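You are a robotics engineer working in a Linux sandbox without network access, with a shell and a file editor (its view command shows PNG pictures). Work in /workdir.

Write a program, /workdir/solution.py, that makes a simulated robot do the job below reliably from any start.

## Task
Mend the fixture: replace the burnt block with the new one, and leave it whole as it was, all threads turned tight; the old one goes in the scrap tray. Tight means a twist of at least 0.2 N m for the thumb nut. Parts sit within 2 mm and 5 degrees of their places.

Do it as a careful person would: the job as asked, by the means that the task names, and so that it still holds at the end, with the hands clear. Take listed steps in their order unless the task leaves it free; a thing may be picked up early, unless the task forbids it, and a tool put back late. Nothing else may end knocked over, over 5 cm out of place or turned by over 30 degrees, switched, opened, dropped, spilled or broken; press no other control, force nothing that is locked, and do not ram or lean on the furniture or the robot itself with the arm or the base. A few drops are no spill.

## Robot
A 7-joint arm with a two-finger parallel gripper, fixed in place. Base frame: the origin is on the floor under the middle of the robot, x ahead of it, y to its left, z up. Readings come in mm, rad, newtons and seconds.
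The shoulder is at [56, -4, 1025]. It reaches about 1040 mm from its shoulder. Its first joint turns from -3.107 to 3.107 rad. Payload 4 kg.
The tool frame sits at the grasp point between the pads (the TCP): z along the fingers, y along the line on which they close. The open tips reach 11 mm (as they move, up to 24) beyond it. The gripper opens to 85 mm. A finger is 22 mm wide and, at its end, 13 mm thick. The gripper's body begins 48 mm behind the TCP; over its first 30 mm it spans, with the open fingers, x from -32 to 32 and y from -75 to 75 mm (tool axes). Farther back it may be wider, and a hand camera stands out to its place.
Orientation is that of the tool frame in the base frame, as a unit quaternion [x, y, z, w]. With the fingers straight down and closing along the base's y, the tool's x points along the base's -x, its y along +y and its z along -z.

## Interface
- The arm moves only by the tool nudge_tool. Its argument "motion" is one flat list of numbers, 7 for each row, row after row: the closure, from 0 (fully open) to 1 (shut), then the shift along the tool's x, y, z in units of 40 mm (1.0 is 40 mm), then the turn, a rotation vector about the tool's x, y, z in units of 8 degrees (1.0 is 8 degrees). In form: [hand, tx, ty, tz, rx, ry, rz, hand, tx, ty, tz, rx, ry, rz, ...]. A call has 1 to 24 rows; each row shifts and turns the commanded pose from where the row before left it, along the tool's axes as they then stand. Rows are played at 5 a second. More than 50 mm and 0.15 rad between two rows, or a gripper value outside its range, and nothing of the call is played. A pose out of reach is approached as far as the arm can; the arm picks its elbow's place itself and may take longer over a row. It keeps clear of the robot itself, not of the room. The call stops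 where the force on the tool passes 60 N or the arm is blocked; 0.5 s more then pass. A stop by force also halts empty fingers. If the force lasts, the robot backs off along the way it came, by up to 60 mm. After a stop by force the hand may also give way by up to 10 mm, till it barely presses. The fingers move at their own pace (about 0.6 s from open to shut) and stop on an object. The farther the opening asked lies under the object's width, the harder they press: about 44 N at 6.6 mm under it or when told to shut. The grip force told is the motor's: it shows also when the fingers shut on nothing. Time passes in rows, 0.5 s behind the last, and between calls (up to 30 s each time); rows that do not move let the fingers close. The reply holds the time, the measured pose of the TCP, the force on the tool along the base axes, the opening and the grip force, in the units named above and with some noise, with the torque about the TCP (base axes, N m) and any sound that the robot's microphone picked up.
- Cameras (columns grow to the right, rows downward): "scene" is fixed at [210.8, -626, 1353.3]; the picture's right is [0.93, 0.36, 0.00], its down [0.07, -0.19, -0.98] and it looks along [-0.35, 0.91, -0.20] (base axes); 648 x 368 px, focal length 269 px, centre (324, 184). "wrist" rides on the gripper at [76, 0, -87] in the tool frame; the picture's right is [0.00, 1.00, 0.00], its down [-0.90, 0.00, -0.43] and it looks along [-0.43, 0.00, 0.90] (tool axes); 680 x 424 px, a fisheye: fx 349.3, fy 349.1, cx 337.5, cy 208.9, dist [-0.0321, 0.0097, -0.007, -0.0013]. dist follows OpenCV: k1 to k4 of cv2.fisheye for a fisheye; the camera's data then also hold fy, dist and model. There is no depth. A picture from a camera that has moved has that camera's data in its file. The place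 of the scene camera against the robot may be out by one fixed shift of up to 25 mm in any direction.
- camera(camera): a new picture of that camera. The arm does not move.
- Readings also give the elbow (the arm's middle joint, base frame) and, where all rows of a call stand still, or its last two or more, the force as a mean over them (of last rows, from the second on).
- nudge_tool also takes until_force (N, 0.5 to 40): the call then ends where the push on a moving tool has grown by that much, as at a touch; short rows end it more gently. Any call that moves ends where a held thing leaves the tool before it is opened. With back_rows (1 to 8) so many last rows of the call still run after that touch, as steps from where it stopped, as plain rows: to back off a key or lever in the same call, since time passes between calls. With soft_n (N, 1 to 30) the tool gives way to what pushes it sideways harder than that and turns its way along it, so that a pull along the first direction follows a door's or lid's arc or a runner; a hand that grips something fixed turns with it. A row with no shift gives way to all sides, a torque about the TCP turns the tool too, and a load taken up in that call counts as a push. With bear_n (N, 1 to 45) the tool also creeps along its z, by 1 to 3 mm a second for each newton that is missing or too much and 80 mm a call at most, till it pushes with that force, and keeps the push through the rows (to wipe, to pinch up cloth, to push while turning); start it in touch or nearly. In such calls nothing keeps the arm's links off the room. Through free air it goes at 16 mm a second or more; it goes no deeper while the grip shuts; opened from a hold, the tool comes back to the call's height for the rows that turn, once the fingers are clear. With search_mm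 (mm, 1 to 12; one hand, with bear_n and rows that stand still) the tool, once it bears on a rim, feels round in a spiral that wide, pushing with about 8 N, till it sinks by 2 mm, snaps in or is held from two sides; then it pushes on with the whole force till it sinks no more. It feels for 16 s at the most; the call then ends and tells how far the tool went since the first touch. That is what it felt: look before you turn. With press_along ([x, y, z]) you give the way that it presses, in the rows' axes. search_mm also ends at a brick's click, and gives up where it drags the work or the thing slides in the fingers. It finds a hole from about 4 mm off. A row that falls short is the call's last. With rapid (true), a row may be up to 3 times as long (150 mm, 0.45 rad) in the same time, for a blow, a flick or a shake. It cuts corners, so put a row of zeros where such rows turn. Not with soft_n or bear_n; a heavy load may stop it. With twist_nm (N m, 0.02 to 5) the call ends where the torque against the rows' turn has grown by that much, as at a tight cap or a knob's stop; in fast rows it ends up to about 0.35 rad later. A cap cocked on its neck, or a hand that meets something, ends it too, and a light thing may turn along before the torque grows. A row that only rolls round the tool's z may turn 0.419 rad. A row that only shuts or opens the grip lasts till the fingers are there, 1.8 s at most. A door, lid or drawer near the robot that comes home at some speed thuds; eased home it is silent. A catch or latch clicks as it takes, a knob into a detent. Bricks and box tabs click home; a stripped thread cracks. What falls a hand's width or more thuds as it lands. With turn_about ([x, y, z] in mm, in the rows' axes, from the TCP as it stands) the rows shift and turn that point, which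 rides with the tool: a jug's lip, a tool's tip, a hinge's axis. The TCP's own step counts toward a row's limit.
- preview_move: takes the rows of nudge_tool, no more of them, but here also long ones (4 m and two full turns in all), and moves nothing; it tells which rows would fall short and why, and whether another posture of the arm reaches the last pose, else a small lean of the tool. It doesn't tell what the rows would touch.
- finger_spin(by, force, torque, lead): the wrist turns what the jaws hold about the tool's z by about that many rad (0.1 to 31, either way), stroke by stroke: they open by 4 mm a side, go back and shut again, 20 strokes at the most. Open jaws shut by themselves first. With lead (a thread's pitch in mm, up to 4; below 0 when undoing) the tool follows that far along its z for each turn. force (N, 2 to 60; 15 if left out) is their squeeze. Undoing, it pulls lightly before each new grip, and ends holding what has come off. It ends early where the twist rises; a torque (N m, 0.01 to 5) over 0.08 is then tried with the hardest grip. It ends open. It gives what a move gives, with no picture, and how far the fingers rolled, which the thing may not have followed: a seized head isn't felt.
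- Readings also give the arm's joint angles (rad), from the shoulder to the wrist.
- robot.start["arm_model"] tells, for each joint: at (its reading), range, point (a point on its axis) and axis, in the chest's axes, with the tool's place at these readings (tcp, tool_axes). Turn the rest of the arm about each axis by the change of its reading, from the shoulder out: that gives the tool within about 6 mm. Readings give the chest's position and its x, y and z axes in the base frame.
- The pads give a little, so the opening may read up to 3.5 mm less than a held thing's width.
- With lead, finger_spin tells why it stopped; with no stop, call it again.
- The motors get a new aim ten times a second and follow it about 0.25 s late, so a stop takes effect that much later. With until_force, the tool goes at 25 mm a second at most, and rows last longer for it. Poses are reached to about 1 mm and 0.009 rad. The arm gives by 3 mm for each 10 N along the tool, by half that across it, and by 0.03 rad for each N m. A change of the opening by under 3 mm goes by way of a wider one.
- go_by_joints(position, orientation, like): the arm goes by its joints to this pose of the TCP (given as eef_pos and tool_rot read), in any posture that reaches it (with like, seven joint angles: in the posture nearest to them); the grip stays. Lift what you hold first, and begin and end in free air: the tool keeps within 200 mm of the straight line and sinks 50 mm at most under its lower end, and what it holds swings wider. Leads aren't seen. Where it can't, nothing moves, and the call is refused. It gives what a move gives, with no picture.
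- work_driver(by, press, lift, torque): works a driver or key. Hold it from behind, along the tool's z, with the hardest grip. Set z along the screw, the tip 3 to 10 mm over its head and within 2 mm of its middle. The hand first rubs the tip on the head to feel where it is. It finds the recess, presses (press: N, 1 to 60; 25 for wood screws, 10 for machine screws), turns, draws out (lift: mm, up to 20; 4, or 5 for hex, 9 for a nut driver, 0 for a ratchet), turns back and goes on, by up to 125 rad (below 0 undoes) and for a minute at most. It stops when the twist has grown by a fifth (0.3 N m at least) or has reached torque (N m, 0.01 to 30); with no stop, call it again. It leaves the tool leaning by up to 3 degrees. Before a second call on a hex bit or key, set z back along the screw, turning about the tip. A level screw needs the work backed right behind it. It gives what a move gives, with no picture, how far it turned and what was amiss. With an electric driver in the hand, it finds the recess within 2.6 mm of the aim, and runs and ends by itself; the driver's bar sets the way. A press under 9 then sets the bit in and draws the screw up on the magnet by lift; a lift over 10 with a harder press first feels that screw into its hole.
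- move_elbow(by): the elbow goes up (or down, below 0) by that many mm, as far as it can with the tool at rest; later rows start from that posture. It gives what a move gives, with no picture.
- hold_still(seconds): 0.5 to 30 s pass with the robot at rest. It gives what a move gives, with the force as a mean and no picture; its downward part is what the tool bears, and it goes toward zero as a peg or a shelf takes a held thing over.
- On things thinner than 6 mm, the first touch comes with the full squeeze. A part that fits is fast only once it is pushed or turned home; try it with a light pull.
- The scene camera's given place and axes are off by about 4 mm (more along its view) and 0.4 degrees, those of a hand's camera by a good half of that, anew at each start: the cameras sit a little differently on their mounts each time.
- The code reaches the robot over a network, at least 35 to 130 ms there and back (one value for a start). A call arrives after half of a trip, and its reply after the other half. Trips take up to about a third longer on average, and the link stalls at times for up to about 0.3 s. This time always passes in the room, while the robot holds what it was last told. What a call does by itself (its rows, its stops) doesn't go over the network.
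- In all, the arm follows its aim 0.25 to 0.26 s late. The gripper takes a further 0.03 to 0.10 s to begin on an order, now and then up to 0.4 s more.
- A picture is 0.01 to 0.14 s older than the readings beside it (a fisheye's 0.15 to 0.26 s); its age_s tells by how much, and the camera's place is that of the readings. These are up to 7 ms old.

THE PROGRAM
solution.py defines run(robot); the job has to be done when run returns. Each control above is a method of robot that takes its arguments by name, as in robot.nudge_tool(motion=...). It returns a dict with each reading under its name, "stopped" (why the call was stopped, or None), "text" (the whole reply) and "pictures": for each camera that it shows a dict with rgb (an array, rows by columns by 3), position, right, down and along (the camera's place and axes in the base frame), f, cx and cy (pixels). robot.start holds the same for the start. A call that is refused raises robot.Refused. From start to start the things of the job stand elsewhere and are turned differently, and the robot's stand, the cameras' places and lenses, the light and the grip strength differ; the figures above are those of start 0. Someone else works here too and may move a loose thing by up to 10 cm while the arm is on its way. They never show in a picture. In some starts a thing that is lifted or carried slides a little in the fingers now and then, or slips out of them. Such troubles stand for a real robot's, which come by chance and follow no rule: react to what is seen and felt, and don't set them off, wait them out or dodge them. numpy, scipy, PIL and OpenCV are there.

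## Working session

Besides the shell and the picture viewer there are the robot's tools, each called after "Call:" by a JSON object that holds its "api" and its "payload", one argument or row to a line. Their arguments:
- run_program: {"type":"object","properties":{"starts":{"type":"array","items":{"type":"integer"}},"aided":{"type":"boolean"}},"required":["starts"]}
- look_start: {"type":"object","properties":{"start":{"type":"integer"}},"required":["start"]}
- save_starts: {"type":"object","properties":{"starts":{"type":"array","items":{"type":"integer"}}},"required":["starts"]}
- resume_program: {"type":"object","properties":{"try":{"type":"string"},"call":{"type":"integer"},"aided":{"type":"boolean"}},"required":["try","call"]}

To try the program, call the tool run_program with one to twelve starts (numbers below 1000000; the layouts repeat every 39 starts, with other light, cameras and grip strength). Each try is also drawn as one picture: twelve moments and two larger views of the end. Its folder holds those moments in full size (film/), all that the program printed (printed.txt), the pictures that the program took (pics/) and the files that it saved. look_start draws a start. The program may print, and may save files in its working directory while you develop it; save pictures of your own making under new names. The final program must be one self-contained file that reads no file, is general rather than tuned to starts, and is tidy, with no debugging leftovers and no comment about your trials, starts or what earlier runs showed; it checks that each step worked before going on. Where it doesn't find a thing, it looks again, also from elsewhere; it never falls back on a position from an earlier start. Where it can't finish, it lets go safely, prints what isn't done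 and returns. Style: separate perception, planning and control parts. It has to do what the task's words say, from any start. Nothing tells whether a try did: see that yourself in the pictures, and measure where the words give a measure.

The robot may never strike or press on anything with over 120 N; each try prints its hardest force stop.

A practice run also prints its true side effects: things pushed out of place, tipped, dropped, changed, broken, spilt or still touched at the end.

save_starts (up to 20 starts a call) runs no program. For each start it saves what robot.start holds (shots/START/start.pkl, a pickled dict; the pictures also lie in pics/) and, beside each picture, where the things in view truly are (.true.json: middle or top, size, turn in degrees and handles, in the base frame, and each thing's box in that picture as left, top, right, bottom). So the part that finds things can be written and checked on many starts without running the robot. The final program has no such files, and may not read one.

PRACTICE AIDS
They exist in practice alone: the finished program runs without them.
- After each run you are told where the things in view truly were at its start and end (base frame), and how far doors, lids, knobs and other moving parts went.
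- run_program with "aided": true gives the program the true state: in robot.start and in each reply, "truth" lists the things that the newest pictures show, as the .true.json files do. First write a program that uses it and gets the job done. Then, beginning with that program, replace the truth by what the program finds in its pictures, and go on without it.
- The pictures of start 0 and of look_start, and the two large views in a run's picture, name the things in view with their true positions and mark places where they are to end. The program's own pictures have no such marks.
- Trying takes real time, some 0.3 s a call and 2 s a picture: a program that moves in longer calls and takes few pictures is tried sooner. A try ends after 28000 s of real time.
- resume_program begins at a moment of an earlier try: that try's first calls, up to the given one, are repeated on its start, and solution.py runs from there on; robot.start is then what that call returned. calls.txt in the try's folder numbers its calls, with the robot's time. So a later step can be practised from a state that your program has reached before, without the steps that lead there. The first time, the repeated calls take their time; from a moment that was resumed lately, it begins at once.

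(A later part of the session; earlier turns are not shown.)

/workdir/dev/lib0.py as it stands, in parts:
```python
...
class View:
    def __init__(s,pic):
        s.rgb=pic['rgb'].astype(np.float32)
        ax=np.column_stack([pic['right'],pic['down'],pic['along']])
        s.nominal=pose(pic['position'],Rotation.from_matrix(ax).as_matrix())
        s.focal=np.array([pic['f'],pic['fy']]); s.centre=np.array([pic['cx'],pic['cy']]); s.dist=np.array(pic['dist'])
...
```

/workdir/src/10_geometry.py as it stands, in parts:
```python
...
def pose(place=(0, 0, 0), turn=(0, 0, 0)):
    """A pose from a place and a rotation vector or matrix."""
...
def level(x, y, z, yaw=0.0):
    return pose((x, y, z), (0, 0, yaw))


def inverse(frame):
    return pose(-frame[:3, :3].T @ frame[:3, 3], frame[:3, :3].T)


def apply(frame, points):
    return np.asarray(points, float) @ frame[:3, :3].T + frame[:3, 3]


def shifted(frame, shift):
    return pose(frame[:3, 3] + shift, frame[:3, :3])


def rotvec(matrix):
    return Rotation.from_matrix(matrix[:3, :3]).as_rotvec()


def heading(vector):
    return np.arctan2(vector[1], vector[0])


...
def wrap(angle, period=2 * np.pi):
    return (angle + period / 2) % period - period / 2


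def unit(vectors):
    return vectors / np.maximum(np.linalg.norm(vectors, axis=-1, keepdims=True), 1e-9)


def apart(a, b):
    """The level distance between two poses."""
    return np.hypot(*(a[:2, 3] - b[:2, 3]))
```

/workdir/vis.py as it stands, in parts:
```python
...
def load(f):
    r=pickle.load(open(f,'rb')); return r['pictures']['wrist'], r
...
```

View /tmp/a.png

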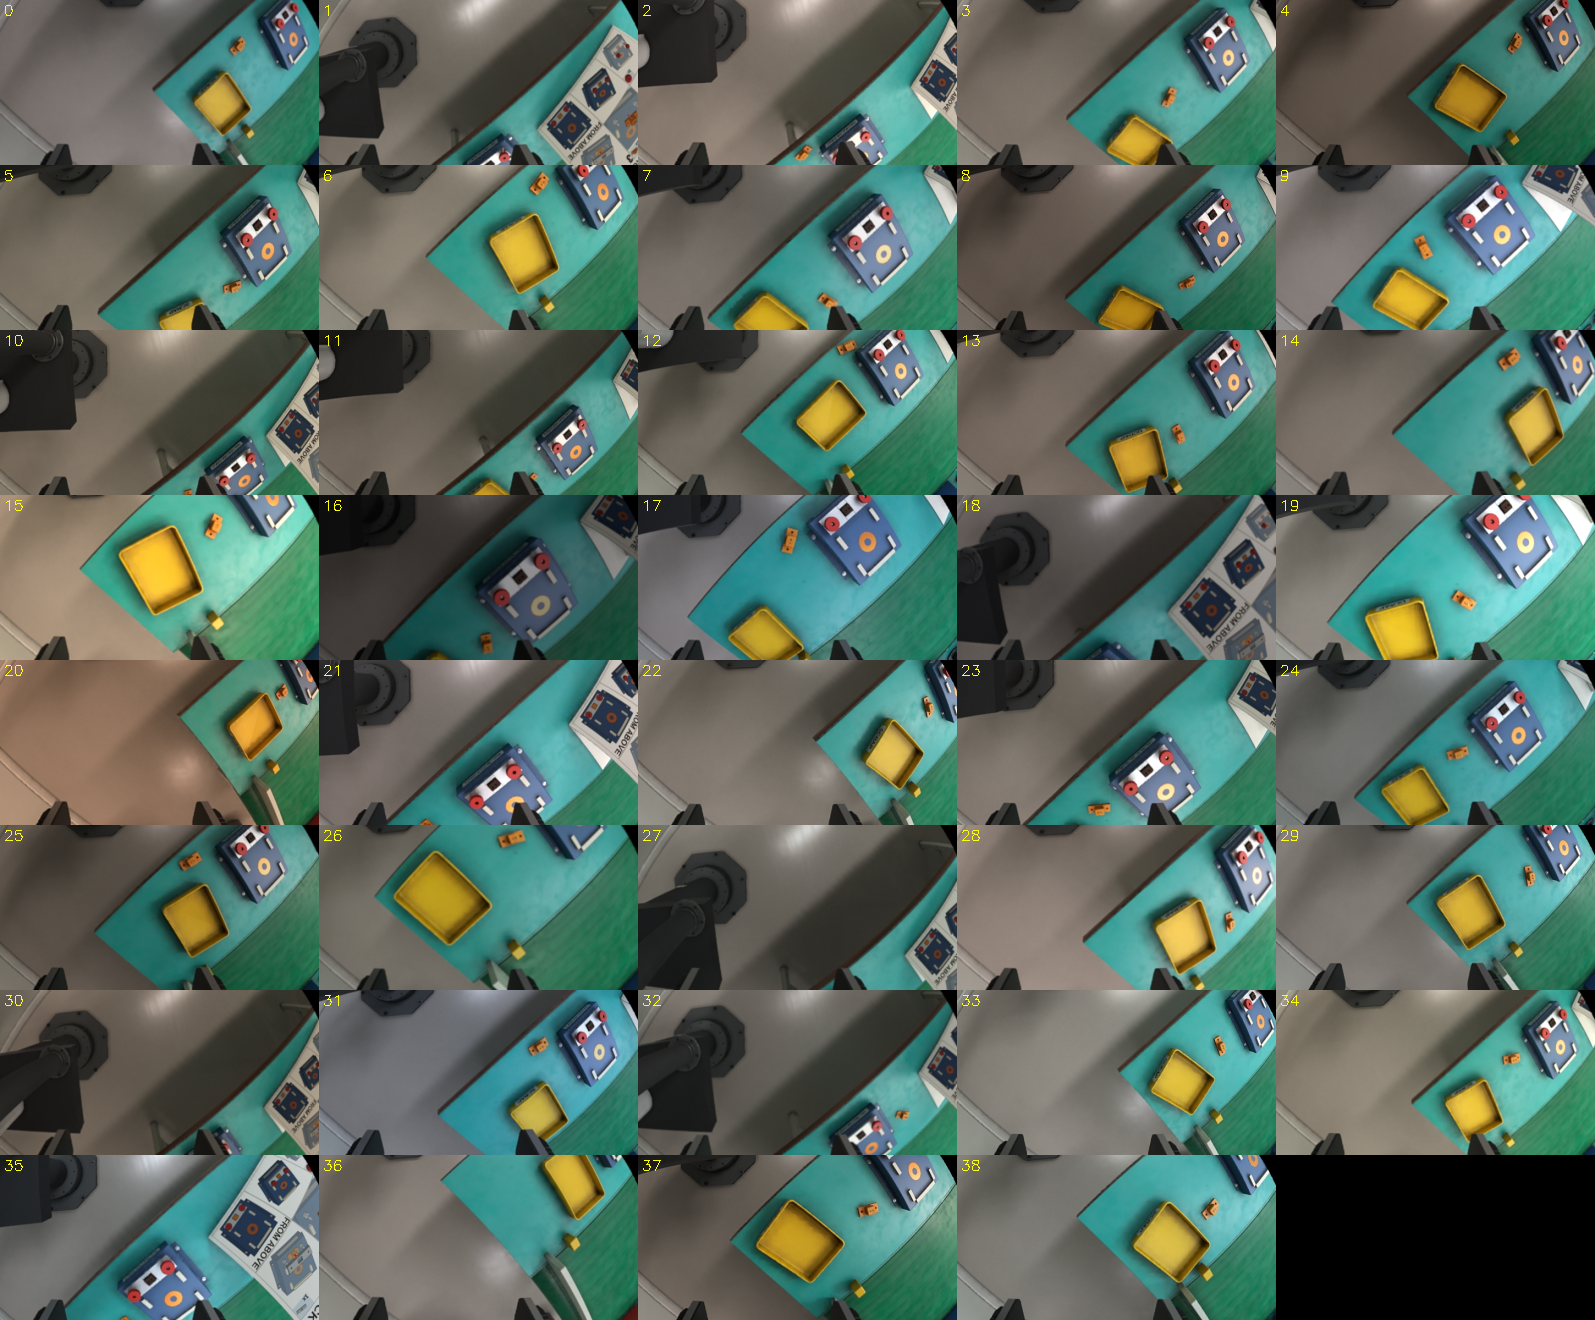

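```bash
cd /workdir && cat > src/20_models.py <<'E'
# ----------------------------------------------------------------------------------------------
# Models of the parts
#
# A loose part's frame lies in the middle of its underside, x along its length. The fixture's
# frame lies on its deck between the two studs, x along the plate, y toward the copper ring.
# ----------------------------------------------------------------------------------------------

STUD_X, STUD_TOP, PIN_TOP = 46.0, 26.0, 9.0
PLATE_Z, NUT_Z, GUIDE_TOP = 6.0, 14.0, 7.0
DECK = (-75.0, 75.0, -22.0, 150.0)
DECK_HEIGHT = 35.0
RING = (0.0, 84.0, 0.8)
PITCH, THREAD_LENGTH = 1.0, 6.5
TRAY_FLOOR, TRAY_RIM = 4.0, 30.0
FINGER_REACH, FINGER_WIDTH, FINGER_THICKNESS = 23.5, 22.0, 13.0


def circle(centre, radius, count):
    """Points and tangents along a level circle."""
    angles = (np.arange(count) + 0.5) * 2 * np.pi / count
    spokes = np.column_stack([np.cos(angles), np.sin(angles), np.zeros(count)])
    return np.array(centre) + radius * spokes, np.cross(UP, spokes)


def line(start, end, spacing):
    """Points and tangents along a straight edge, without its corners."""
    start, way = np.array(start, float), np.subtract(end, start)
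    count = max(2, int(np.linalg.norm(way) / spacing))
    return start + np.linspace(0, 1, count + 2)[1:-1, None] * way, np.tile(unit(way), (count, 1))


def rectangle(x0, x1, y0, y1, z, spacing):
    corners = [(x0, y0, z), (x1, y0, z), (x1, y1, z), (x0, y1, z)]
    return [line(corners[i - 1], corners[i], spacing) for i in range(4)]


def box(x0, x1, y0, y1, z0, z1):
    """A convex solid as outward normals and their offsets."""
    return np.vstack([np.eye(3), -np.eye(3)]), np.array([x1, y1, z1, -x0, -y0, -z0], float)


def drum(radius, z0, z1, x=0.0):
    spokes = circle((0, 0, 0), 1.0, 16)[0]
    return np.vstack([spokes, UP, -UP]), np.r_[radius + x * spokes[:, 0], z1, -z0]


class Shape:
    """The edges by which a rigid thing is seen and the convex solids with which it hides."""

    def __init__(self, edges, solids):
        self.points = np.vstack([edge[0] for edge in edges] or [np.zeros((0, 3))])
        self.tangents = np.vstack([edge[1] for edge in edges] or [np.zeros((0, 3))])
        self.solids = solids

    def hides(self, eye, points):
        """Which points cannot be seen from the eye; all in the shape's own frame."""
        hidden = np.zeros(len(points), bool)
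        for normals, offsets in self.solids:
            rate = (eye - points) @ normals.T + 1e-9
            crossing = (offsets - 0.3 - points @ normals.T) / rate
            hidden |= np.where(rate < 0, crossing, 0).max(1) < np.where(rate > 0, crossing, 1).min(1)
        return hidden


def fixture_shape():
    """The fixture as it is met, with the plate and the nuts on."""
    edges = [circle(RING, 21.8, 40), circle(RING, 8.0, 20)]
    solids = [box(-60, 60, -18, 18, 0, NUT_Z - 0.3), box(-11, 11, -9, 9, 0, 23)]
    for side in (-1, 1):
        edges.append(circle((side * STUD_X, 0, NUT_Z + 16.6), 3.4, 16))
        edges.append(line((-32, side * 17.9, NUT_Z - 0.3), (32, side * 17.9, NUT_Z - 0.3), 3))
        solids.append(drum(13.5, NUT_Z + 7, NUT_Z + 16.6, side * STUD_X))
        for y in (32.15, 105.15):
            edges += rectangle(side * 45.1, side * 54.85, y, y + 29.7, GUIDE_TOP, 3)
    return Shape(edges, solids)


def nut_shape():
    edges = [circle((0, 0, 16.6), 3.4, 24), circle((0, 0, 16.6), 13.2, 48),
             circle((0, 0, 7), 13.2, 48), circle((0, 0, 0), 3.4, 16), circle((0, 0, 0), 7.5, 24)]
    return Shape(edges, [drum(13.2, 7, 16.6), drum(7.5, 0, 7.5)])


def plate_shape():
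    edges = rectangle(-59.9, 59.9, -17.9, 17.9, 7.8, 3) + rectangle(-11.6, 11.6, -9.7, 9.7, 7.8, 2)
    edges += [circle((side * STUD_X, 0, 7.8), 3.7, 20) for side in (-1, 1)]
    return Shape(edges, [box(-60, 60, -18, 18, 0, 7.8)])


def block_shape():
    edges = rectangle(-26, 26, -11, 11, 6, 2) + rectangle(-26, 26, -11, 11, 0, 2)
    for side in (-1, 1):
        edges += [circle((side * 19, 0, z), 2.4, 14) for z in (0, 6)]
        edges += [line((-9, side * 9, 22), (9, side * 9, 22), 2),
                  line((side * 11, -7, 22), (side * 11, 7, 22), 2)]
    return Shape(edges, [box(-26, 26, -11, 11, 0, 6), box(-11, 11, -9, 9, 5, 22)])


def tray_shape():
    return Shape(rectangle(-59, 59, -74, 74, TRAY_RIM, 5), [])


def hand_shape(gap):
    """The fingers with their links and the gripper's body, in the tool frame."""
    inner = gap / 2
    tip = FINGER_REACH - 12 * (gap / 85) ** 3
    solids = [box(-34, 34, -75, 75, -90, -46)]
    for y0, y1, x, z in ((inner - 0.5, inner + 15, 12.5, tip + 1), (inner + 3, inner + 45, 21, tip - 26)):
        solids += [box(-x, x, y0, y1, -50, z), box(-x, x, -y1, -y0, -50, z)]
    return Shape([], solids)


class Kind:
    """How a kind of part looks and how it is gripped.

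    outline: length and width as seen from above, at the height 'seen_at'; top: its height;
    colour: ranges of hue in degrees, saturation and value; symmetry: the turn about z after
    which it is the same; widths: what the fingers span across and along it; tips: how far over
    its underside the fingertips end.
    """

    def __init__(self, shape, outline, seen_at, top, colour, symmetry, widths=(), tips=0.0):
        self.shape, self.outline, self.seen_at, self.top = shape, outline, seen_at, top
        self.colour, self.symmetry, self.widths, self.tips = colour, symmetry, widths, tips


RED = ((-25, 13), (0.40, 1), (0.15, 1))
ORANGE = ((14, 46), (0.50, 1), (0.20, 1))
YELLOW = ((32, 70), (0.50, 1), (0.20, 1))
COPPER = ((0, 70), (0.10, 1), (0.10, 1))
BROWN = ((-40, 45), (0.10, 0.75), (0.03, 0.45))
BLUE = ((203, 245), (0.22, 1), (0.12, 1))
GREY = ((-60, 300), (0, 0.24), (0.22, 1))

FIXTURE = fixture_shape()
NUT = Kind(nut_shape(), (25, 25), 13, 17, RED, 0, (27,), 6.0)
PLATE = Kind(plate_shape(), (120, 36), 8, 8, GREY, np.pi, (36,), -2.5)
NEW_BLOCK = Kind(block_shape(), (52, 22), 6, 26, ORANGE, np.pi, (18, 22), 9.5)
OLD_BLOCK = Kind(block_shape(), (52, 22), 6, 26, BROWN, np.pi, (18, 22), 9.5)
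TRAY = Kind(tray_shape(), (120, 150), TRAY_RIM, TRAY_RIM, YELLOW, np.pi)


E
cat > src/30_perception.py <<'E'
# ----------------------------------------------------------------------------------------------
# Perception
# ----------------------------------------------------------------------------------------------

MOUNT_DOUBT = np.array([3.0, 3.0, 4.0, 0.005, 0.005, 0.005])
EDGE_CONTRAST = 7.0


class View:
    """One picture of the fisheye hand camera, with the places of the camera and the tool."""

    def __init__(self, picture, tool, gap, mount_error):
        self.rgb = picture["rgb"].astype(np.float32)
        self.hsv = cv2.cvtColor(cv2.GaussianBlur(self.rgb, (0, 0), 0.7) / 255, cv2.COLOR_RGB2HSV)
        axes = np.column_stack([picture["right"], picture["down"], picture["along"]])
        self.stated = pose(picture["position"], rotvec(axes))
        self.camera = self.stated @ mount_error
        self.focal = np.array([picture["f"], picture["fy"]])
        self.centre = np.array([picture["cx"], picture["cy"]])
        self.lens = np.r_[np.asarray(picture["dist"])[::-1], 1.0]
        self.tool, self.hand = tool, hand_shape(gap)

    def pixels(self, local):
        """Pixels of points given in the camera's frame."""
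        radius = np.hypot(local[..., 0], local[..., 1])
        angle = np.minimum(np.arctan2(radius, local[..., 2]), 1.3)
        scale = angle * np.polyval(self.lens, angle ** 2) / np.maximum(radius, 1e-9)
        return local[..., :2] * scale[..., None] * self.focal + self.centre

    def project(self, points):
        return self.pixels(apply(inverse(self.camera), points))

    def ray(self, pixel):
        offset = (np.asarray(pixel) - self.centre) / self.focal
        angle = bent = np.linalg.norm(offset)
        for _ in range(8):
            angle = bent / np.polyval(self.lens, angle ** 2)
        return self.camera[:3, :3] @ np.r_[unit(offset) * np.sin(angle), np.cos(angle)]

    def inside(self, pixels):
        size = np.array(self.rgb.shape[1::-1])
        in_lens = np.linalg.norm((pixels - self.centre) / self.focal, axis=-1) < 0.97
        return in_lens & np.all((pixels > 4) & (pixels < size - 5), axis=-1)

    def sees(self, points, things=()):
        """Which points are in the picture and behind neither the hand nor one of the things."""
        seen = self.inside(self.project(points))
        for shape, place in [(self.hand, self.tool), *things]:
            local = inverse(place)
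            seen &= ~shape.hides(apply(local, self.camera[:3, 3]), apply(local, points))
        return seen

    def mask(self, colour):
        (hue0, hue1), (sat0, sat1), (val0, val1) = colour
        hue, sat, val = cv2.split(self.hsv)
        hit = (hue - hue0) % 360 <= hue1 - hue0
        hit &= (sat >= sat0) & (sat <= sat1) & (val >= val0) & (val <= val1 + 0.01)
        return hit.astype(np.float32)

    def share(self, colour, points, things=()):
        """The share of the points in sight that show the colour; 0 if hardly any is in sight."""
        seen = self.sees(points, things)
        if seen.mean() < 0.2:
            return 0.0
        return float(sample(self.mask(colour), self.project(points[seen])[None]).mean())


def sample(image, pixels, smooth=cv2.INTER_LINEAR):
    return cv2.remap(image, pixels.astype(np.float32), None, smooth)


def edge_normals(view, in_camera, points, tangents):
    pixels = view.pixels(apply(in_camera, points))
    along = unit(view.pixels(apply(in_camera, points + 0.1 * tangents)) - pixels)
    return pixels, along[:, ::-1] * [1, -1]


def nearest_edges(view, pixels, normals, reach):
    """For each pixel, the offset along its normal to the clearest edge near it, and its contrast."""
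    steps = np.arange(-reach - 1.5, reach + 1.6, 0.5)
    lines = pixels[:, None] + steps[:, None] * normals[:, None]
    beside = 0.7 * normals[:, None, ::-1] * [1, -1]
    profile = sum(sample(view.rgb, lines + k * beside, cv2.INTER_CUBIC) for k in (-1, 0, 1)) / 3
    slope = np.linalg.norm(profile[:, 2:] - profile[:, :-2], axis=2)
    before, here, after, steps = slope[:, :-2], slope[:, 1:-1], slope[:, 2:], steps[2:-2]
    peaks = np.where((here >= before) & (here >= after), here, 0)
    best = np.arange(len(pixels)), (peaks * np.exp(-(steps / reach) ** 2)).argmax(1)
    bend = np.minimum(before[best] - 2 * here[best] + after[best], -1e-6)
    return steps[best[1]] + np.clip(0.25 * (before[best] - after[best]) / bend, -0.5, 0.5), peaks[best]


def match_edges(view, shape, in_camera, reach, others):
    """The shape's edge points in sight, where the picture shows them, and how clearly."""
    place = view.camera @ in_camera
    seen = view.sees(apply(place, shape.points), [(shape, place), *others])
    if not seen.any():
        return np.zeros((0, 3)), np.zeros((0, 2)), np.zeros((0, 2)), np.zeros(0)
    pixels, normals = edge_normals(view, in_camera, shape.points[seen], shape.tangents[seen])
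    offsets, contrast = nearest_edges(view, pixels, normals, reach)
    weights = np.clip(contrast / EDGE_CONTRAST - 1, 0, 1)
    return shape.points[seen], pixels + offsets[:, None] * normals, normals, weights


def fit_edges(views, shape, in_camera, doubt, reaches, others=()):
    """Least squares over unknowns x, expected 0 +- doubt, that lay a shape's edges on the views'.

    in_camera(x, view) is the shape's pose in that camera. Returns x and the share of the edge
    points in sight that ended on an edge of the picture.
    """
    def misses(x):
        return np.concatenate([((view.pixels(apply(in_camera(x, view), points)) - found) * normals).sum(1)
                               for view, (points, found, normals, _) in zip(views, matches)])

    x = np.zeros(len(doubt))
    for reach in reaches:
        matches = [match_edges(view, shape, in_camera(x, view), reach, others) for view in views]
        clear = np.concatenate([match[3] for match in matches])
        if len(clear) < 20:
            return x, 0.0
        miss = misses(x)
        slopes = np.column_stack([(misses(x + 1e-3 * step) - miss) / 1e-3 for step in np.diag(doubt)])
        for _ in range(4):
            weighted = slopes.T * (clear / (1 + (miss / (0.25 * reach)) ** 2))
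            step = -np.linalg.solve(weighted @ slopes + np.eye(len(x)), weighted @ miss + x / doubt)
            x, miss = x + step * doubt, miss + slopes @ step
    return x, float(np.mean(clear * (np.abs(miss) < 1.0)))


def nudged(place, x):
    """A pose shifted by x[:3] and turned by x[3:] about its origin, along the outer frame's axes."""
    return pose(place[:3, 3] + x[:3], pose(turn=x[3:])[:3, :3] @ place[:3, :3])


def fit_pose(views, shape, guess, doubt, others=(), reaches=(5, 3, 2, 2)):
    """The pose near the guess that suits the views best, and the share of edges that agree."""
    x, support = fit_edges(views, shape, lambda x, view: inverse(view.camera) @ nudged(guess, x),
                           np.array(doubt, float), reaches, others)
    return nudged(guess, x), support


def find_fixture(view):
    """Poses at which the view shows two red nuts, the copper ring and the blue deck, best first."""
    count, _, stats, centres = cv2.connectedComponentsWithStats(view.mask(RED).astype(np.uint8))
    largest = sorted(range(1, count), key=lambda i: -stats[i, cv2.CC_STAT_AREA])[:12]
    rays = [view.ray(centres[i]) for i in largest if stats[i, cv2.CC_STAT_AREA] > 40]
    drops = [ray / -ray[2] for ray in rays if ray[2] < -0.3]
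    ring, deck = circle(RING, 15, 16)[0], circle(RING, 34, 16)[0]
    found = []
    for left in drops:
        for right in drops:
            depth = 2 * STUD_X / max(np.linalg.norm(right - left), 1e-6)
            if not 80 < depth < 900:
                continue
            middle = view.camera[:3, 3] + depth * (left + right) / 2 - (NUT_Z + 12) * UP
            guess = level(*middle, heading(right - left))
            if min(view.share(COPPER, apply(guess, ring)), view.share(BLUE, apply(guess, deck))) > 0.5:
                found.append(fit_pose([view], FIXTURE, guess, (8, 8, 20, 1e-4, 1e-4, 0.1), (), (6, 4, 3, 2, 2)))
    return [place for place, support in sorted(found, key=lambda f: -f[1]) if support > 0.5]


def calibrate(views, guess):
    """The fixture's pose and the error of the camera's stated place, from views all round it."""
    def fixture(x):
        return nudged(guess, np.r_[x[:3], 0, 0, x[3]])

    def in_camera(x, view):
        return inverse(view.stated @ pose(x[4:7], x[7:])) @ fixture(x)

    doubt = np.r_[10, 10, 10, 0.05, MOUNT_DOUBT]
    x, support = fit_edges(views, FIXTURE, in_camera, doubt, (14, 12, 9, 7, 5, 3, 2, 2))
    return fixture(x), pose(x[4:7], x[7:]), support


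E
cat > dev/use.py <<'E'
import glob,pickle,sys,re,json
for _f in sorted(glob.glob('/workdir/src/*.py')): exec(open(_f).read())
np.set_printoptions(suppress=True,linewidth=170,precision=2)
def note(*a): print(*a)
def oldview(f,err=np.eye(4)):
    L=pickle.load(open(f,'rb')); l=L['last']
    v=View(L['pictures']['wrist'],pose(l['eef_pos'],Rotation.from_quat(l['tool_rot']).as_matrix()),l['finger_gap'],err); v.truth=L.get('truth'); return v
def overlay(v,things,s=3,margin=15,size=None):
    im=cv2.resize(v.rgb[...,::-1].astype(np.uint8),None,fx=s,fy=s,interpolation=cv2.INTER_CUBIC); allp=[]
    for sh,pl in things:
        P=apply(pl,sh.points); ok=v.sees(P,things); uv=v.project(P); allp.append(uv)
        for p in uv[ok]: cv2.circle(im,tuple(np.round((p+0.5)*s-0.5).astype(int).tolist()),1,(0,255,0),-1)
    if margin is None: return im
    a=np.vstack(allp); lo=np.maximum(a.min(0)-margin,0); hi=np.minimum(a.max(0)+margin,[680,424])
    c=im[int(lo[1]*s):int(hi[1]*s),int(lo[0]*s):int(hi[0]*s)]
    return c if c.size else im[:10,:10]
def sheet(ims,cols,out='/tmp/a.png'):
    h=max(i.shape[0] for i in ims); w=max(i.shape[1] for i in ims)
    o=np.zeros(((len(ims)+cols-1)//cols*h,cols*w,3),np.uint8)
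    for i,im in enumerate(ims): o[i//cols*h:i//cols*h+im.shape[0], i%cols*w:i%cols*w+im.shape[1]]=im
    cv2.imwrite(out,o)
def exactF(c):
    U=np.array([1,-1,0])/2**.5; V=np.array([1,1,0])/2**.5; c=np.array(c,float)
    p=(round((c@U+130)/50)*50-130)*U+(round((c@V-523)/50)*50+523)*V
    return level(p[0],p[1],785,-45*DEG)
E
cat > /tmp/t.py <<'E'
exec(open('/workdir/dev/use.py').read())
import time
for st in range(39,51):
    d=f'/workdir/runs/010_start{st}'
    F=exactF(eval(re.search(r'TRUTH (\[.*?\])',open(d+'/printed.txt').read()).group(1)))
    v=oldview(d+'/v01_over.pkl'); t=time.time(); f=find_fixture(v)
    print(st,[((inverse(F)@g)[:3,3],round(rotvec(inverse(F)@g)[2]/DEG,1)) for g in f],round(time.time()-t,2))
for st in (50,42,40):
    d=f'/workdir/runs/011_start{st}'
    F=exactF(eval(re.search(r'TRUTH (\[.*?\])',open(d+'/printed.txt').read()).group(1)))
    fs=sorted(glob.glob(d+'/v*.pkl')); vs=[oldview(fs[i]) for i in (1,9,11,14,15)]
    g=find_fixture(vs[0])[0]; t=time.time(); G,E,s=calibrate(vs,g); print(st,(inverse(F)@G)[:3,3],rotvec(inverse(F)@G)/DEG,E[:3,3],rotvec(E)/DEG,s,time.time()-t)
for i in range(39):
    s=pickle.load(open(f'/workdir/shots/{i}/start.pkl','rb')); v=View(s['pictures']['wrist'],pose(s['eef_pos'],Rotation.from_quat(s['tool_rot']).as_matrix()),85,np.eye(4))
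    print(i,[round(g[2,3]) for g in find_fixture(v)],end='; ')
E
python3 /tmp/t.py
```

```text
39 [(array([-0.93,  1.16, -2.51]), np.float64(0.1))] 0.11
40 [(array([-0.27,  3.68, -0.66]), np.float64(0.2))] 0.07
41 [(array([-2.04,  2.01, -3.14]), np.float64(-0.3))] 0.07
42 [(array([-3.43, -1.  ,  1.26]), np.float64(0.2))] 0.07
43 [(array([-1.87, -2.6 , -1.99]), np.float64(0.0))] 0.08
44 [(array([-0.14,  2.3 ,  0.94]), np.float64(-0.1))] 0.1
45 [(array([-4.39,  2.36, -2.94]), np.float64(-0.4))] 0.07
46 [(array([1.58, 1.72, 0.83]), np.float64(0.1))] 0.09
47 [(array([0.35, 3.66, 3.54]), np.float64(0.2))] 0.07
48 [(array([1.69, 3.02, 6.04]), np.float64(0.0))] 0.09
49 [(array([-1.35,  1.74, -1.77]), np.float64(-0.5))] 0.18
50 [(array([1.23, 2.12, 1.09]), np.float64(-0.2))] 0.09
50 [0.59 0.05 1.  ] [ 0.    0.   -0.25] [-2.57  0.48  0.45] [-0.03  0.22  0.12] 0.9840989112854004 0.38146114349365234
42 [-0.35 -0.28  1.81] [0.   0.   0.15] [ 2.44 -1.65 -1.83] [-0.14  0.04 -0.02] 0.9839429259300232 0.39638280868530273
40 [-0.2   0.79 -0.44] [-0.    0.    0.04] [-1.24  1.88  1.18] [-0.04  0.12  0.08] 0.9851138591766357 0.40231823921203613
0 [778]; 1 [787]; 2 []; 3 [791]; 4 [784]; 5 [780]; 6 []; 7 [781]; 8 [785]; 9 [785]; 10 [788]; 11 [780]; 12 [783]; 13 [782]; 14 []; 15 []; 16 [786]; 17 [785]; 18 []; 19 [788]; 20 []; 21 [783]; 22 []; 23 [787]; 24 [787]; 25 [784]; 26 []; 27 []; 28 []; 29 []; 30 []; 31 [790]; 32 []; 33 []; 34 [787]; 35 [787]; 36 []; 37 []; 38 []; 
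```

```bash
cd /workdir && cat > src/35_parts.py <<'E'
def outline_kernel(outline, yaw, scale):
    """A filter that rewards colour inside a turned rectangle and punishes it in a band round it."""
    half, band = np.array(outline) / 2, 9.0
    reach = int(np.linalg.norm(half + band) / scale) + 1
    x, y = np.meshgrid(*[np.arange(-reach, reach + 1) * scale] * 2)
    beyond = np.maximum(np.abs(x * np.cos(yaw) + y * np.sin(yaw)) - half[0],
                        np.abs(y * np.cos(yaw) - x * np.sin(yaw)) - half[1])
    inner, outer = beyond < 0, (beyond > 3) & (beyond < band)
    return (inner / inner.sum() - 0.7 * outer / outer.sum()).astype(np.float32)


def colour_patches(view, kind, floor, middle, radius):
    """Level poses on the floor, near the middle, where a patch has the kind's colour and outline."""
    scale = 3.0 if kind is TRAY else 1.5
    steps = np.arange(-radius, radius + 1, scale)
    x, y = np.meshgrid(middle[0] + steps, middle[1] + steps)
    pixels = view.project(np.dstack([x, y, np.full_like(x, floor + kind.seen_at)]))
    top_view = sample(view.mask(kind.colour), pixels) * view.inside(pixels)
    yaws = np.arange(0, max(kind.symmetry, 0.01), 7.5 * DEG)
    scores = np.array([cv2.filter2D(top_view, -1, outline_kernel(kind.outline, yaw, scale),
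                                    borderType=cv2.BORDER_CONSTANT) for yaw in yaws])
    best, found = scores.max(0), []
    while best.max() > 0.35 and len(found) < 4:
        at = np.unravel_index(best.argmax(), best.shape)
        found.append(level(x[at], y[at], floor, yaws[scores[:, at[0], at[1]].argmax()]))
        best[np.hypot(x - x[at], y - y[at]) < 0.8 * min(kind.outline)] = 0
    return found


def fit_resting(views, kind, guess, others=()):
    """The best pose near a guess that keeps its height and slope, and its edge support."""
    doubt = (4, 4, 0.3, 0.003, 0.003, 0.1 if kind.symmetry else 1e-4)
    starts = [(0, 0), (2.5, 0), (-2.5, 0), (0, 2.5), (0, -2.5)]
    fits = [fit_pose(views, kind.shape, shifted(guess, (x, y, 0)), doubt, others) for x, y in starts]
    return max(fits, key=lambda fit: fit[1])


def fit_held(view, kind, grip, wide):
    """The pose of a held part in the tool frame, and its edge support.

    The pads leave it free to slide along the tool's x and z and to swing about its y. With
    wide, poses far from the last known grip are tried too.
    """
    pivot = pose((0, 0, FINGER_REACH - 6))
    doubt = np.array([3, 0.4, 1.0, 0.01, 0.05, 0.01])

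    def moved(start, x):
        return pivot @ nudged(inverse(pivot) @ start, x)

    def fit(start, reaches):
        x, support = fit_edges([view], kind.shape, lambda x, v: inverse(v.camera) @ v.tool @ moved(start, x),
                               doubt, reaches)
        return moved(start, x), support

    starts = [grip]
    if wide:
        rough = [fit(moved(grip, np.array([x, 0, z, 0, swing * DEG, 0])), (4, 2))
                 for x in range(-9, 10, 3) for z in (-3, 0, 3, 6, 9) for swing in range(-32, 33, 8)]
        starts += [start for start, _ in sorted(rough, key=lambda f: -f[1])[:6]]
    return max((fit(start, (4, 3, 2, 2)) for start in starts), key=lambda f: f[1])


E
cat > src/40_planning.py <<'E'
# ----------------------------------------------------------------------------------------------
# Planning
# ----------------------------------------------------------------------------------------------

SWEEP = 135 * DEG
BEARING_LIMIT = 150 * DEG


def tool_down(place, camera_heading, lean=0.0):
    """The tool pointing down, its camera on the side given; with lean the fingers swing that way."""
    return level(*place, camera_heading) @ pose(turn=(np.pi, 0, 0)) @ pose(turn=(0, lean, 0))


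class Reach:
    """Which poses the arm can take, judged from its model."""

    def __init__(self, start):
        model = start["arm_model"]
        joints = np.array(model["point"])
        self.shoulder = np.array(start["chest position"]) + [*joints[0, :2], joints[1, 2]]
        self.length = np.linalg.norm(joints[3] - joints[1]) + np.linalg.norm(joints[5] - joints[3]) - 8
        self.hand = np.linalg.norm(joints[5] - model["tcp"])

    def outward(self, place):
        return heading(place - self.shoulder)

    def bearing(self, tool):
        """Where the camera stands, counted from straight outward; the wrist ends near a half turn."""
        return wrap(heading(tool[:3, 0]) - self.outward(tool[:3, 3]))

    def allows(self, tool):
        return np.linalg.norm(apply(tool, (0, 0, -self.hand)) - self.shoulder) <= self.length

    def leaned(self, tool):
        """The pose, leaned toward the robot about the fingertips as far as the reach demands."""
        tips = apply(tool, (0, 0, FINGER_REACH))
        axis = unit(np.cross(tips - self.shoulder, UP))
        for angle in np.arange(0, 45, 0.5) * DEG:
            turned = pose(tips, axis * angle) @ shifted(tool, -tips)
            if self.allows(turned):
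                break
        return turned


def grasps(kind, place, floor, reach, bearing):
    """The ways to grip a part as (tool pose, width), with the bearing to aim for if it is round."""
    tips = max(place[2, 3] + kind.tips, floor + 1.5)
    point = np.r_[apply(place, (0, 0, max(kind.tips, 0) + 3))[:2], tips + FINGER_REACH]
    if not kind.symmetry:
        ways = [(reach.outward(point) + bearing + k * 15 * DEG, kind.widths[0]) for k in range(-6, 7)]
    else:
        ways = [(heading(place[:3, 0]) + k * np.pi / 2 + half, width)
                for k, width in enumerate(kind.widths) for half in (0, np.pi)]
    tools = [(tool_down(point, way), width) for way, width in ways]
    return [(reach.leaned(tool), width) for tool, width in tools if abs(reach.bearing(tool)) < BEARING_LIMIT]


def finger_room(tool, gap, obstacles):
    """The least distance, up to 10 mm, from the open fingers to the obstacles."""
    points = [(x, side * (gap / 2 + y), FINGER_REACH - back) for x in (-11, 0, 11) for side in (-1, 1)
              for y, back in ((0, 0), (6, 0), (FINGER_THICKNESS, 0), (16, 12), (22, 26))]
    points = apply(tool, points)
    room = 10.0
    for shape, place in obstacles:
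        local = apply(inverse(place), points)
        for normals, offsets in shape.solids:
            room = min(room, (local @ normals.T - offsets).max(1).min())
    return room


def equal_places(kind, place):
    """The poses in which a part looks and works as it does in this one."""
    step = kind.symmetry or 10 * DEG
    return [place @ level(0, 0, 0, yaw) for yaw in np.arange(0, 2 * np.pi - 0.01, step)]


E
cat > src/50_control.py <<'E'
# ----------------------------------------------------------------------------------------------
# Control
# ----------------------------------------------------------------------------------------------

FULL_GAP = 85.0


class Unfinished(Exception):
    """The job cannot go on."""


class Arm:
    """Moves the tool, always starting from its measured pose."""

    def __init__(self, robot):
        self.robot, self.reading = robot, robot.start
        self.reach = Reach(robot.start)
        self.closure = 0.0
        self.mount_error = np.eye(4)

    @property
    def tool(self):
        return pose(self.reading["eef_pos"], Rotation.from_quat(self.reading["tool_rot"]).as_matrix())

    @property
    def gap(self):
        return self.reading["finger_gap"]

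    @property
    def bearing(self):
        last_joint = self.reading["joint angles"][6]
        return last_joint + wrap(self.reach.bearing(self.tool) - last_joint)

    def holds(self, width):
        return abs(self.gap - width) < 4.5 and self.reading["grip_force"] > 5

    def row(self, shift=(0, 0, 0), turn=(0, 0, 0)):
        return [self.closure, *(np.asarray(shift) / 40), *(np.asarray(turn) / (8 * DEG))]

    def rows_between(self, start, goal, step):
        turn = rotvec(inverse(start) @ goal)
        way = goal[:3, 3] - start[:3, 3]
        count = int(max(np.linalg.norm(way) / step, np.linalg.norm(turn) / 0.14)) + 1
        axes = [start[:3, :3] @ pose(turn=turn * k / count)[:3, :3] for k in range(count)]
        return [self.row(now.T @ way / count, turn / count) for now in axes]

    def rows_to_roll(self, angle, rise=0.0, step=0.41):
        """Rows that turn the tool anticlockwise, seen from above, while it rises."""
        count = int(abs(angle) / step) + 1
        return [self.row((0, 0, -rise / count), (0, 0, -angle / count))] * count

    def play(self, rows, **options):
        """Plays the rows and tells whether they ran to their end."""
        for first in range(0, len(rows), 24):
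            motion = [float(value) for row in rows[first:first + 24] for value in row]
            self.reading = self.robot.nudge_tool(motion=motion, **options)
            if self.reading["stopped"]:
                return False
        return True

    def move(self, goal, step=40.0, **options):
        """A straight move, after a roll the way round that the wrist allows."""
        roll = self.reach.bearing(goal) - self.bearing
        roll = roll if abs(roll) > 0.4 else 0.0
        rows = self.rows_to_roll(roll) if roll else []
        return self.play(rows + self.rows_between(self.tool @ level(0, 0, 0, -roll), goal, step), **options)

    def travel(self, goal, clear_height, step=40.0):
        """Goes to the goal by way of a height at which nothing is in the way."""
        now = self.tool
        if apart(now, goal) > 6 or np.linalg.norm(rotvec(inverse(now) @ goal)) > 0.1:
            if now[2, 3] < clear_height - 2:
                self.move(self.reach.leaned(shifted(now, (clear_height - now[2, 3]) * UP)), step)
            if goal[2, 3] < clear_height - 2:
                self.arrive(self.reach.leaned(shifted(goal, (clear_height - goal[2, 3]) * UP)), step)
        self.arrive(goal, step)

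    def arrive(self, goal, step):
        if not self.move(goal, step) or np.linalg.norm(self.tool[:3, 3] - goal[:3, 3]) > 8:
            raise Stopped(self.reading["stopped"] or "the arm fell short of its aim")

    def trim(self, goal, tolerance, tries=8):
        """Takes out what is left of a move's error, in steps smaller than that error."""
        for _ in range(tries):
            error = inverse(self.tool) @ goal
            shift, turn = error[:3, 3], rotvec(error)
            if np.hypot(*shift[:2]) < tolerance and abs(shift[2]) < 1 and np.linalg.norm(turn) < 0.008:
                return
            self.play([self.row(0.7 * shift, 0.7 * turn), self.row()])

    def go_vertically(self, rise, force, step):
        """Moves up or down till the force is felt; tells whether the whole way was free."""
        now = self.tool
        return self.play(self.rows_between(now, shifted(now, rise * UP), step), until_force=force)

    def feel_for_hole(self):
        down = self.tool[:3, :3].T @ -UP
        self.play([self.row()] * 2, bear_n=8.0, search_mm=4.0, press_along=[float(x) for x in down])

    def ask_gap(self, gap):
        """Sets the opening that the next rows ask for."""
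        self.closure = float(np.clip(1 - gap / FULL_GAP, 0, 1))

    def set_gap(self, gap):
        self.ask_gap(gap)
        self.play([self.row()])

    def look(self):
        """A view from the hand camera, taken once the joints have come to rest."""
        for _ in range(6):
            before = np.array(self.reading["joint angles"])
            self.reading = self.robot.hold_still(seconds=0.5)
            if np.abs(self.reading["joint angles"] - before).max() < 0.0025:
                break
        picture = self.robot.camera(camera="wrist")["pictures"]["wrist"]
        return View(picture, self.tool, self.gap, self.mount_error)


class Stopped(Unfinished):
    """A move through free air ended early."""


E
python3 - <<'E'
import pickle
r=pickle.load(open('/workdir/runs/010_start44/v01_over.pkl','rb'))['last']; print({k:type(v).__name__ for k,v in r.items()})
E
grep -h -i "stop" runs/00[5-9]_start35/printed.txt | cut -c1-200 | sort | uniq -c | sort -rn | head; grep -h "tool went" runs/009_start35/printed.txt | cut -c1-400
```

```text
{'stopped': 'NoneType', 'text': 'str', 't': 'float', 'eef_pos': 'list', 'tool_rot': 'list', 'wrist_force': 'list', 'mean force': 'list', 'moment': 'list', 'finger_gap': 'float', 'grip_force': 'float', 'joint angles': 'list', 'elbow': 'list', "joints allow a turn about the tool's z of": 'list', 'chest position': 'list', 'chest axes': 'list', 'truth': 'list'}
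      3 STOP stopped in row 6: the force on the tool changed by as much as was aske
      3    stopped: None
      2 STOP stopped in row 7: the force on the tool changed by as much as was aske
      2 STOP stopped in row 4: the torque grew by the amount asked; the commanded p
      2 STOP stopped in row 10: the force on the tool changed by as much as was asked; the commanded pose now lies on the row's line, as far along as the tool got
      2 STOP stopped in row 10: the force on the tool changed by as much as was ask
      1 stopped: it has come off its thread and is still held
      1 go t=283.9 uvz=(-152.0,617.7,809.1) yaw=134.9 tilt=[0. 0.] F=[-0.5, 0.2, -0.6] M=[-0.01, -0.02, 0.02] gap=20.5 gf=0.3 q7=2.128 {'stopped in row 13': "the force on the tool changed by as much as was as
      1 go t=278.2 uvz=(-215.4,553.9,867.8) yaw=-157.3 tilt=[1.  0.6] F=[0.0, 1.2, -0.4] M=[0.0, 0.04, -0.02] gap=20.5 gf=0.1 q7=3.061 {'out of reach, approached as far as the arm can': 'row 2 (row 2: joint 7
      1 go t=254.8 uvz=(-109.3,617.9,813.7) yaw=135.3 tilt=[-0.2  0.2] F=[-1.1, 1.4, -0.5] M=[-0.02, 0.02, 0.04] gap=26.6 gf=47.9 q7=2.407 {'stopped in row 7': "the force on the tool changed by as much as was
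search t=261.6 uvz=(-84.1,522.9,832.2) yaw=89.9 tilt=[-0.1  0. ] F=[1.0, 0.9, -0.3] M=[0.01, -0.02, -0.01] gap=26.6 gf=48.3 q7=1.848 {'mean force': [-0.78, -0.39, 6.61], 'the tool went since the first touch': [-1.8, -1.8, -6.3]}
```

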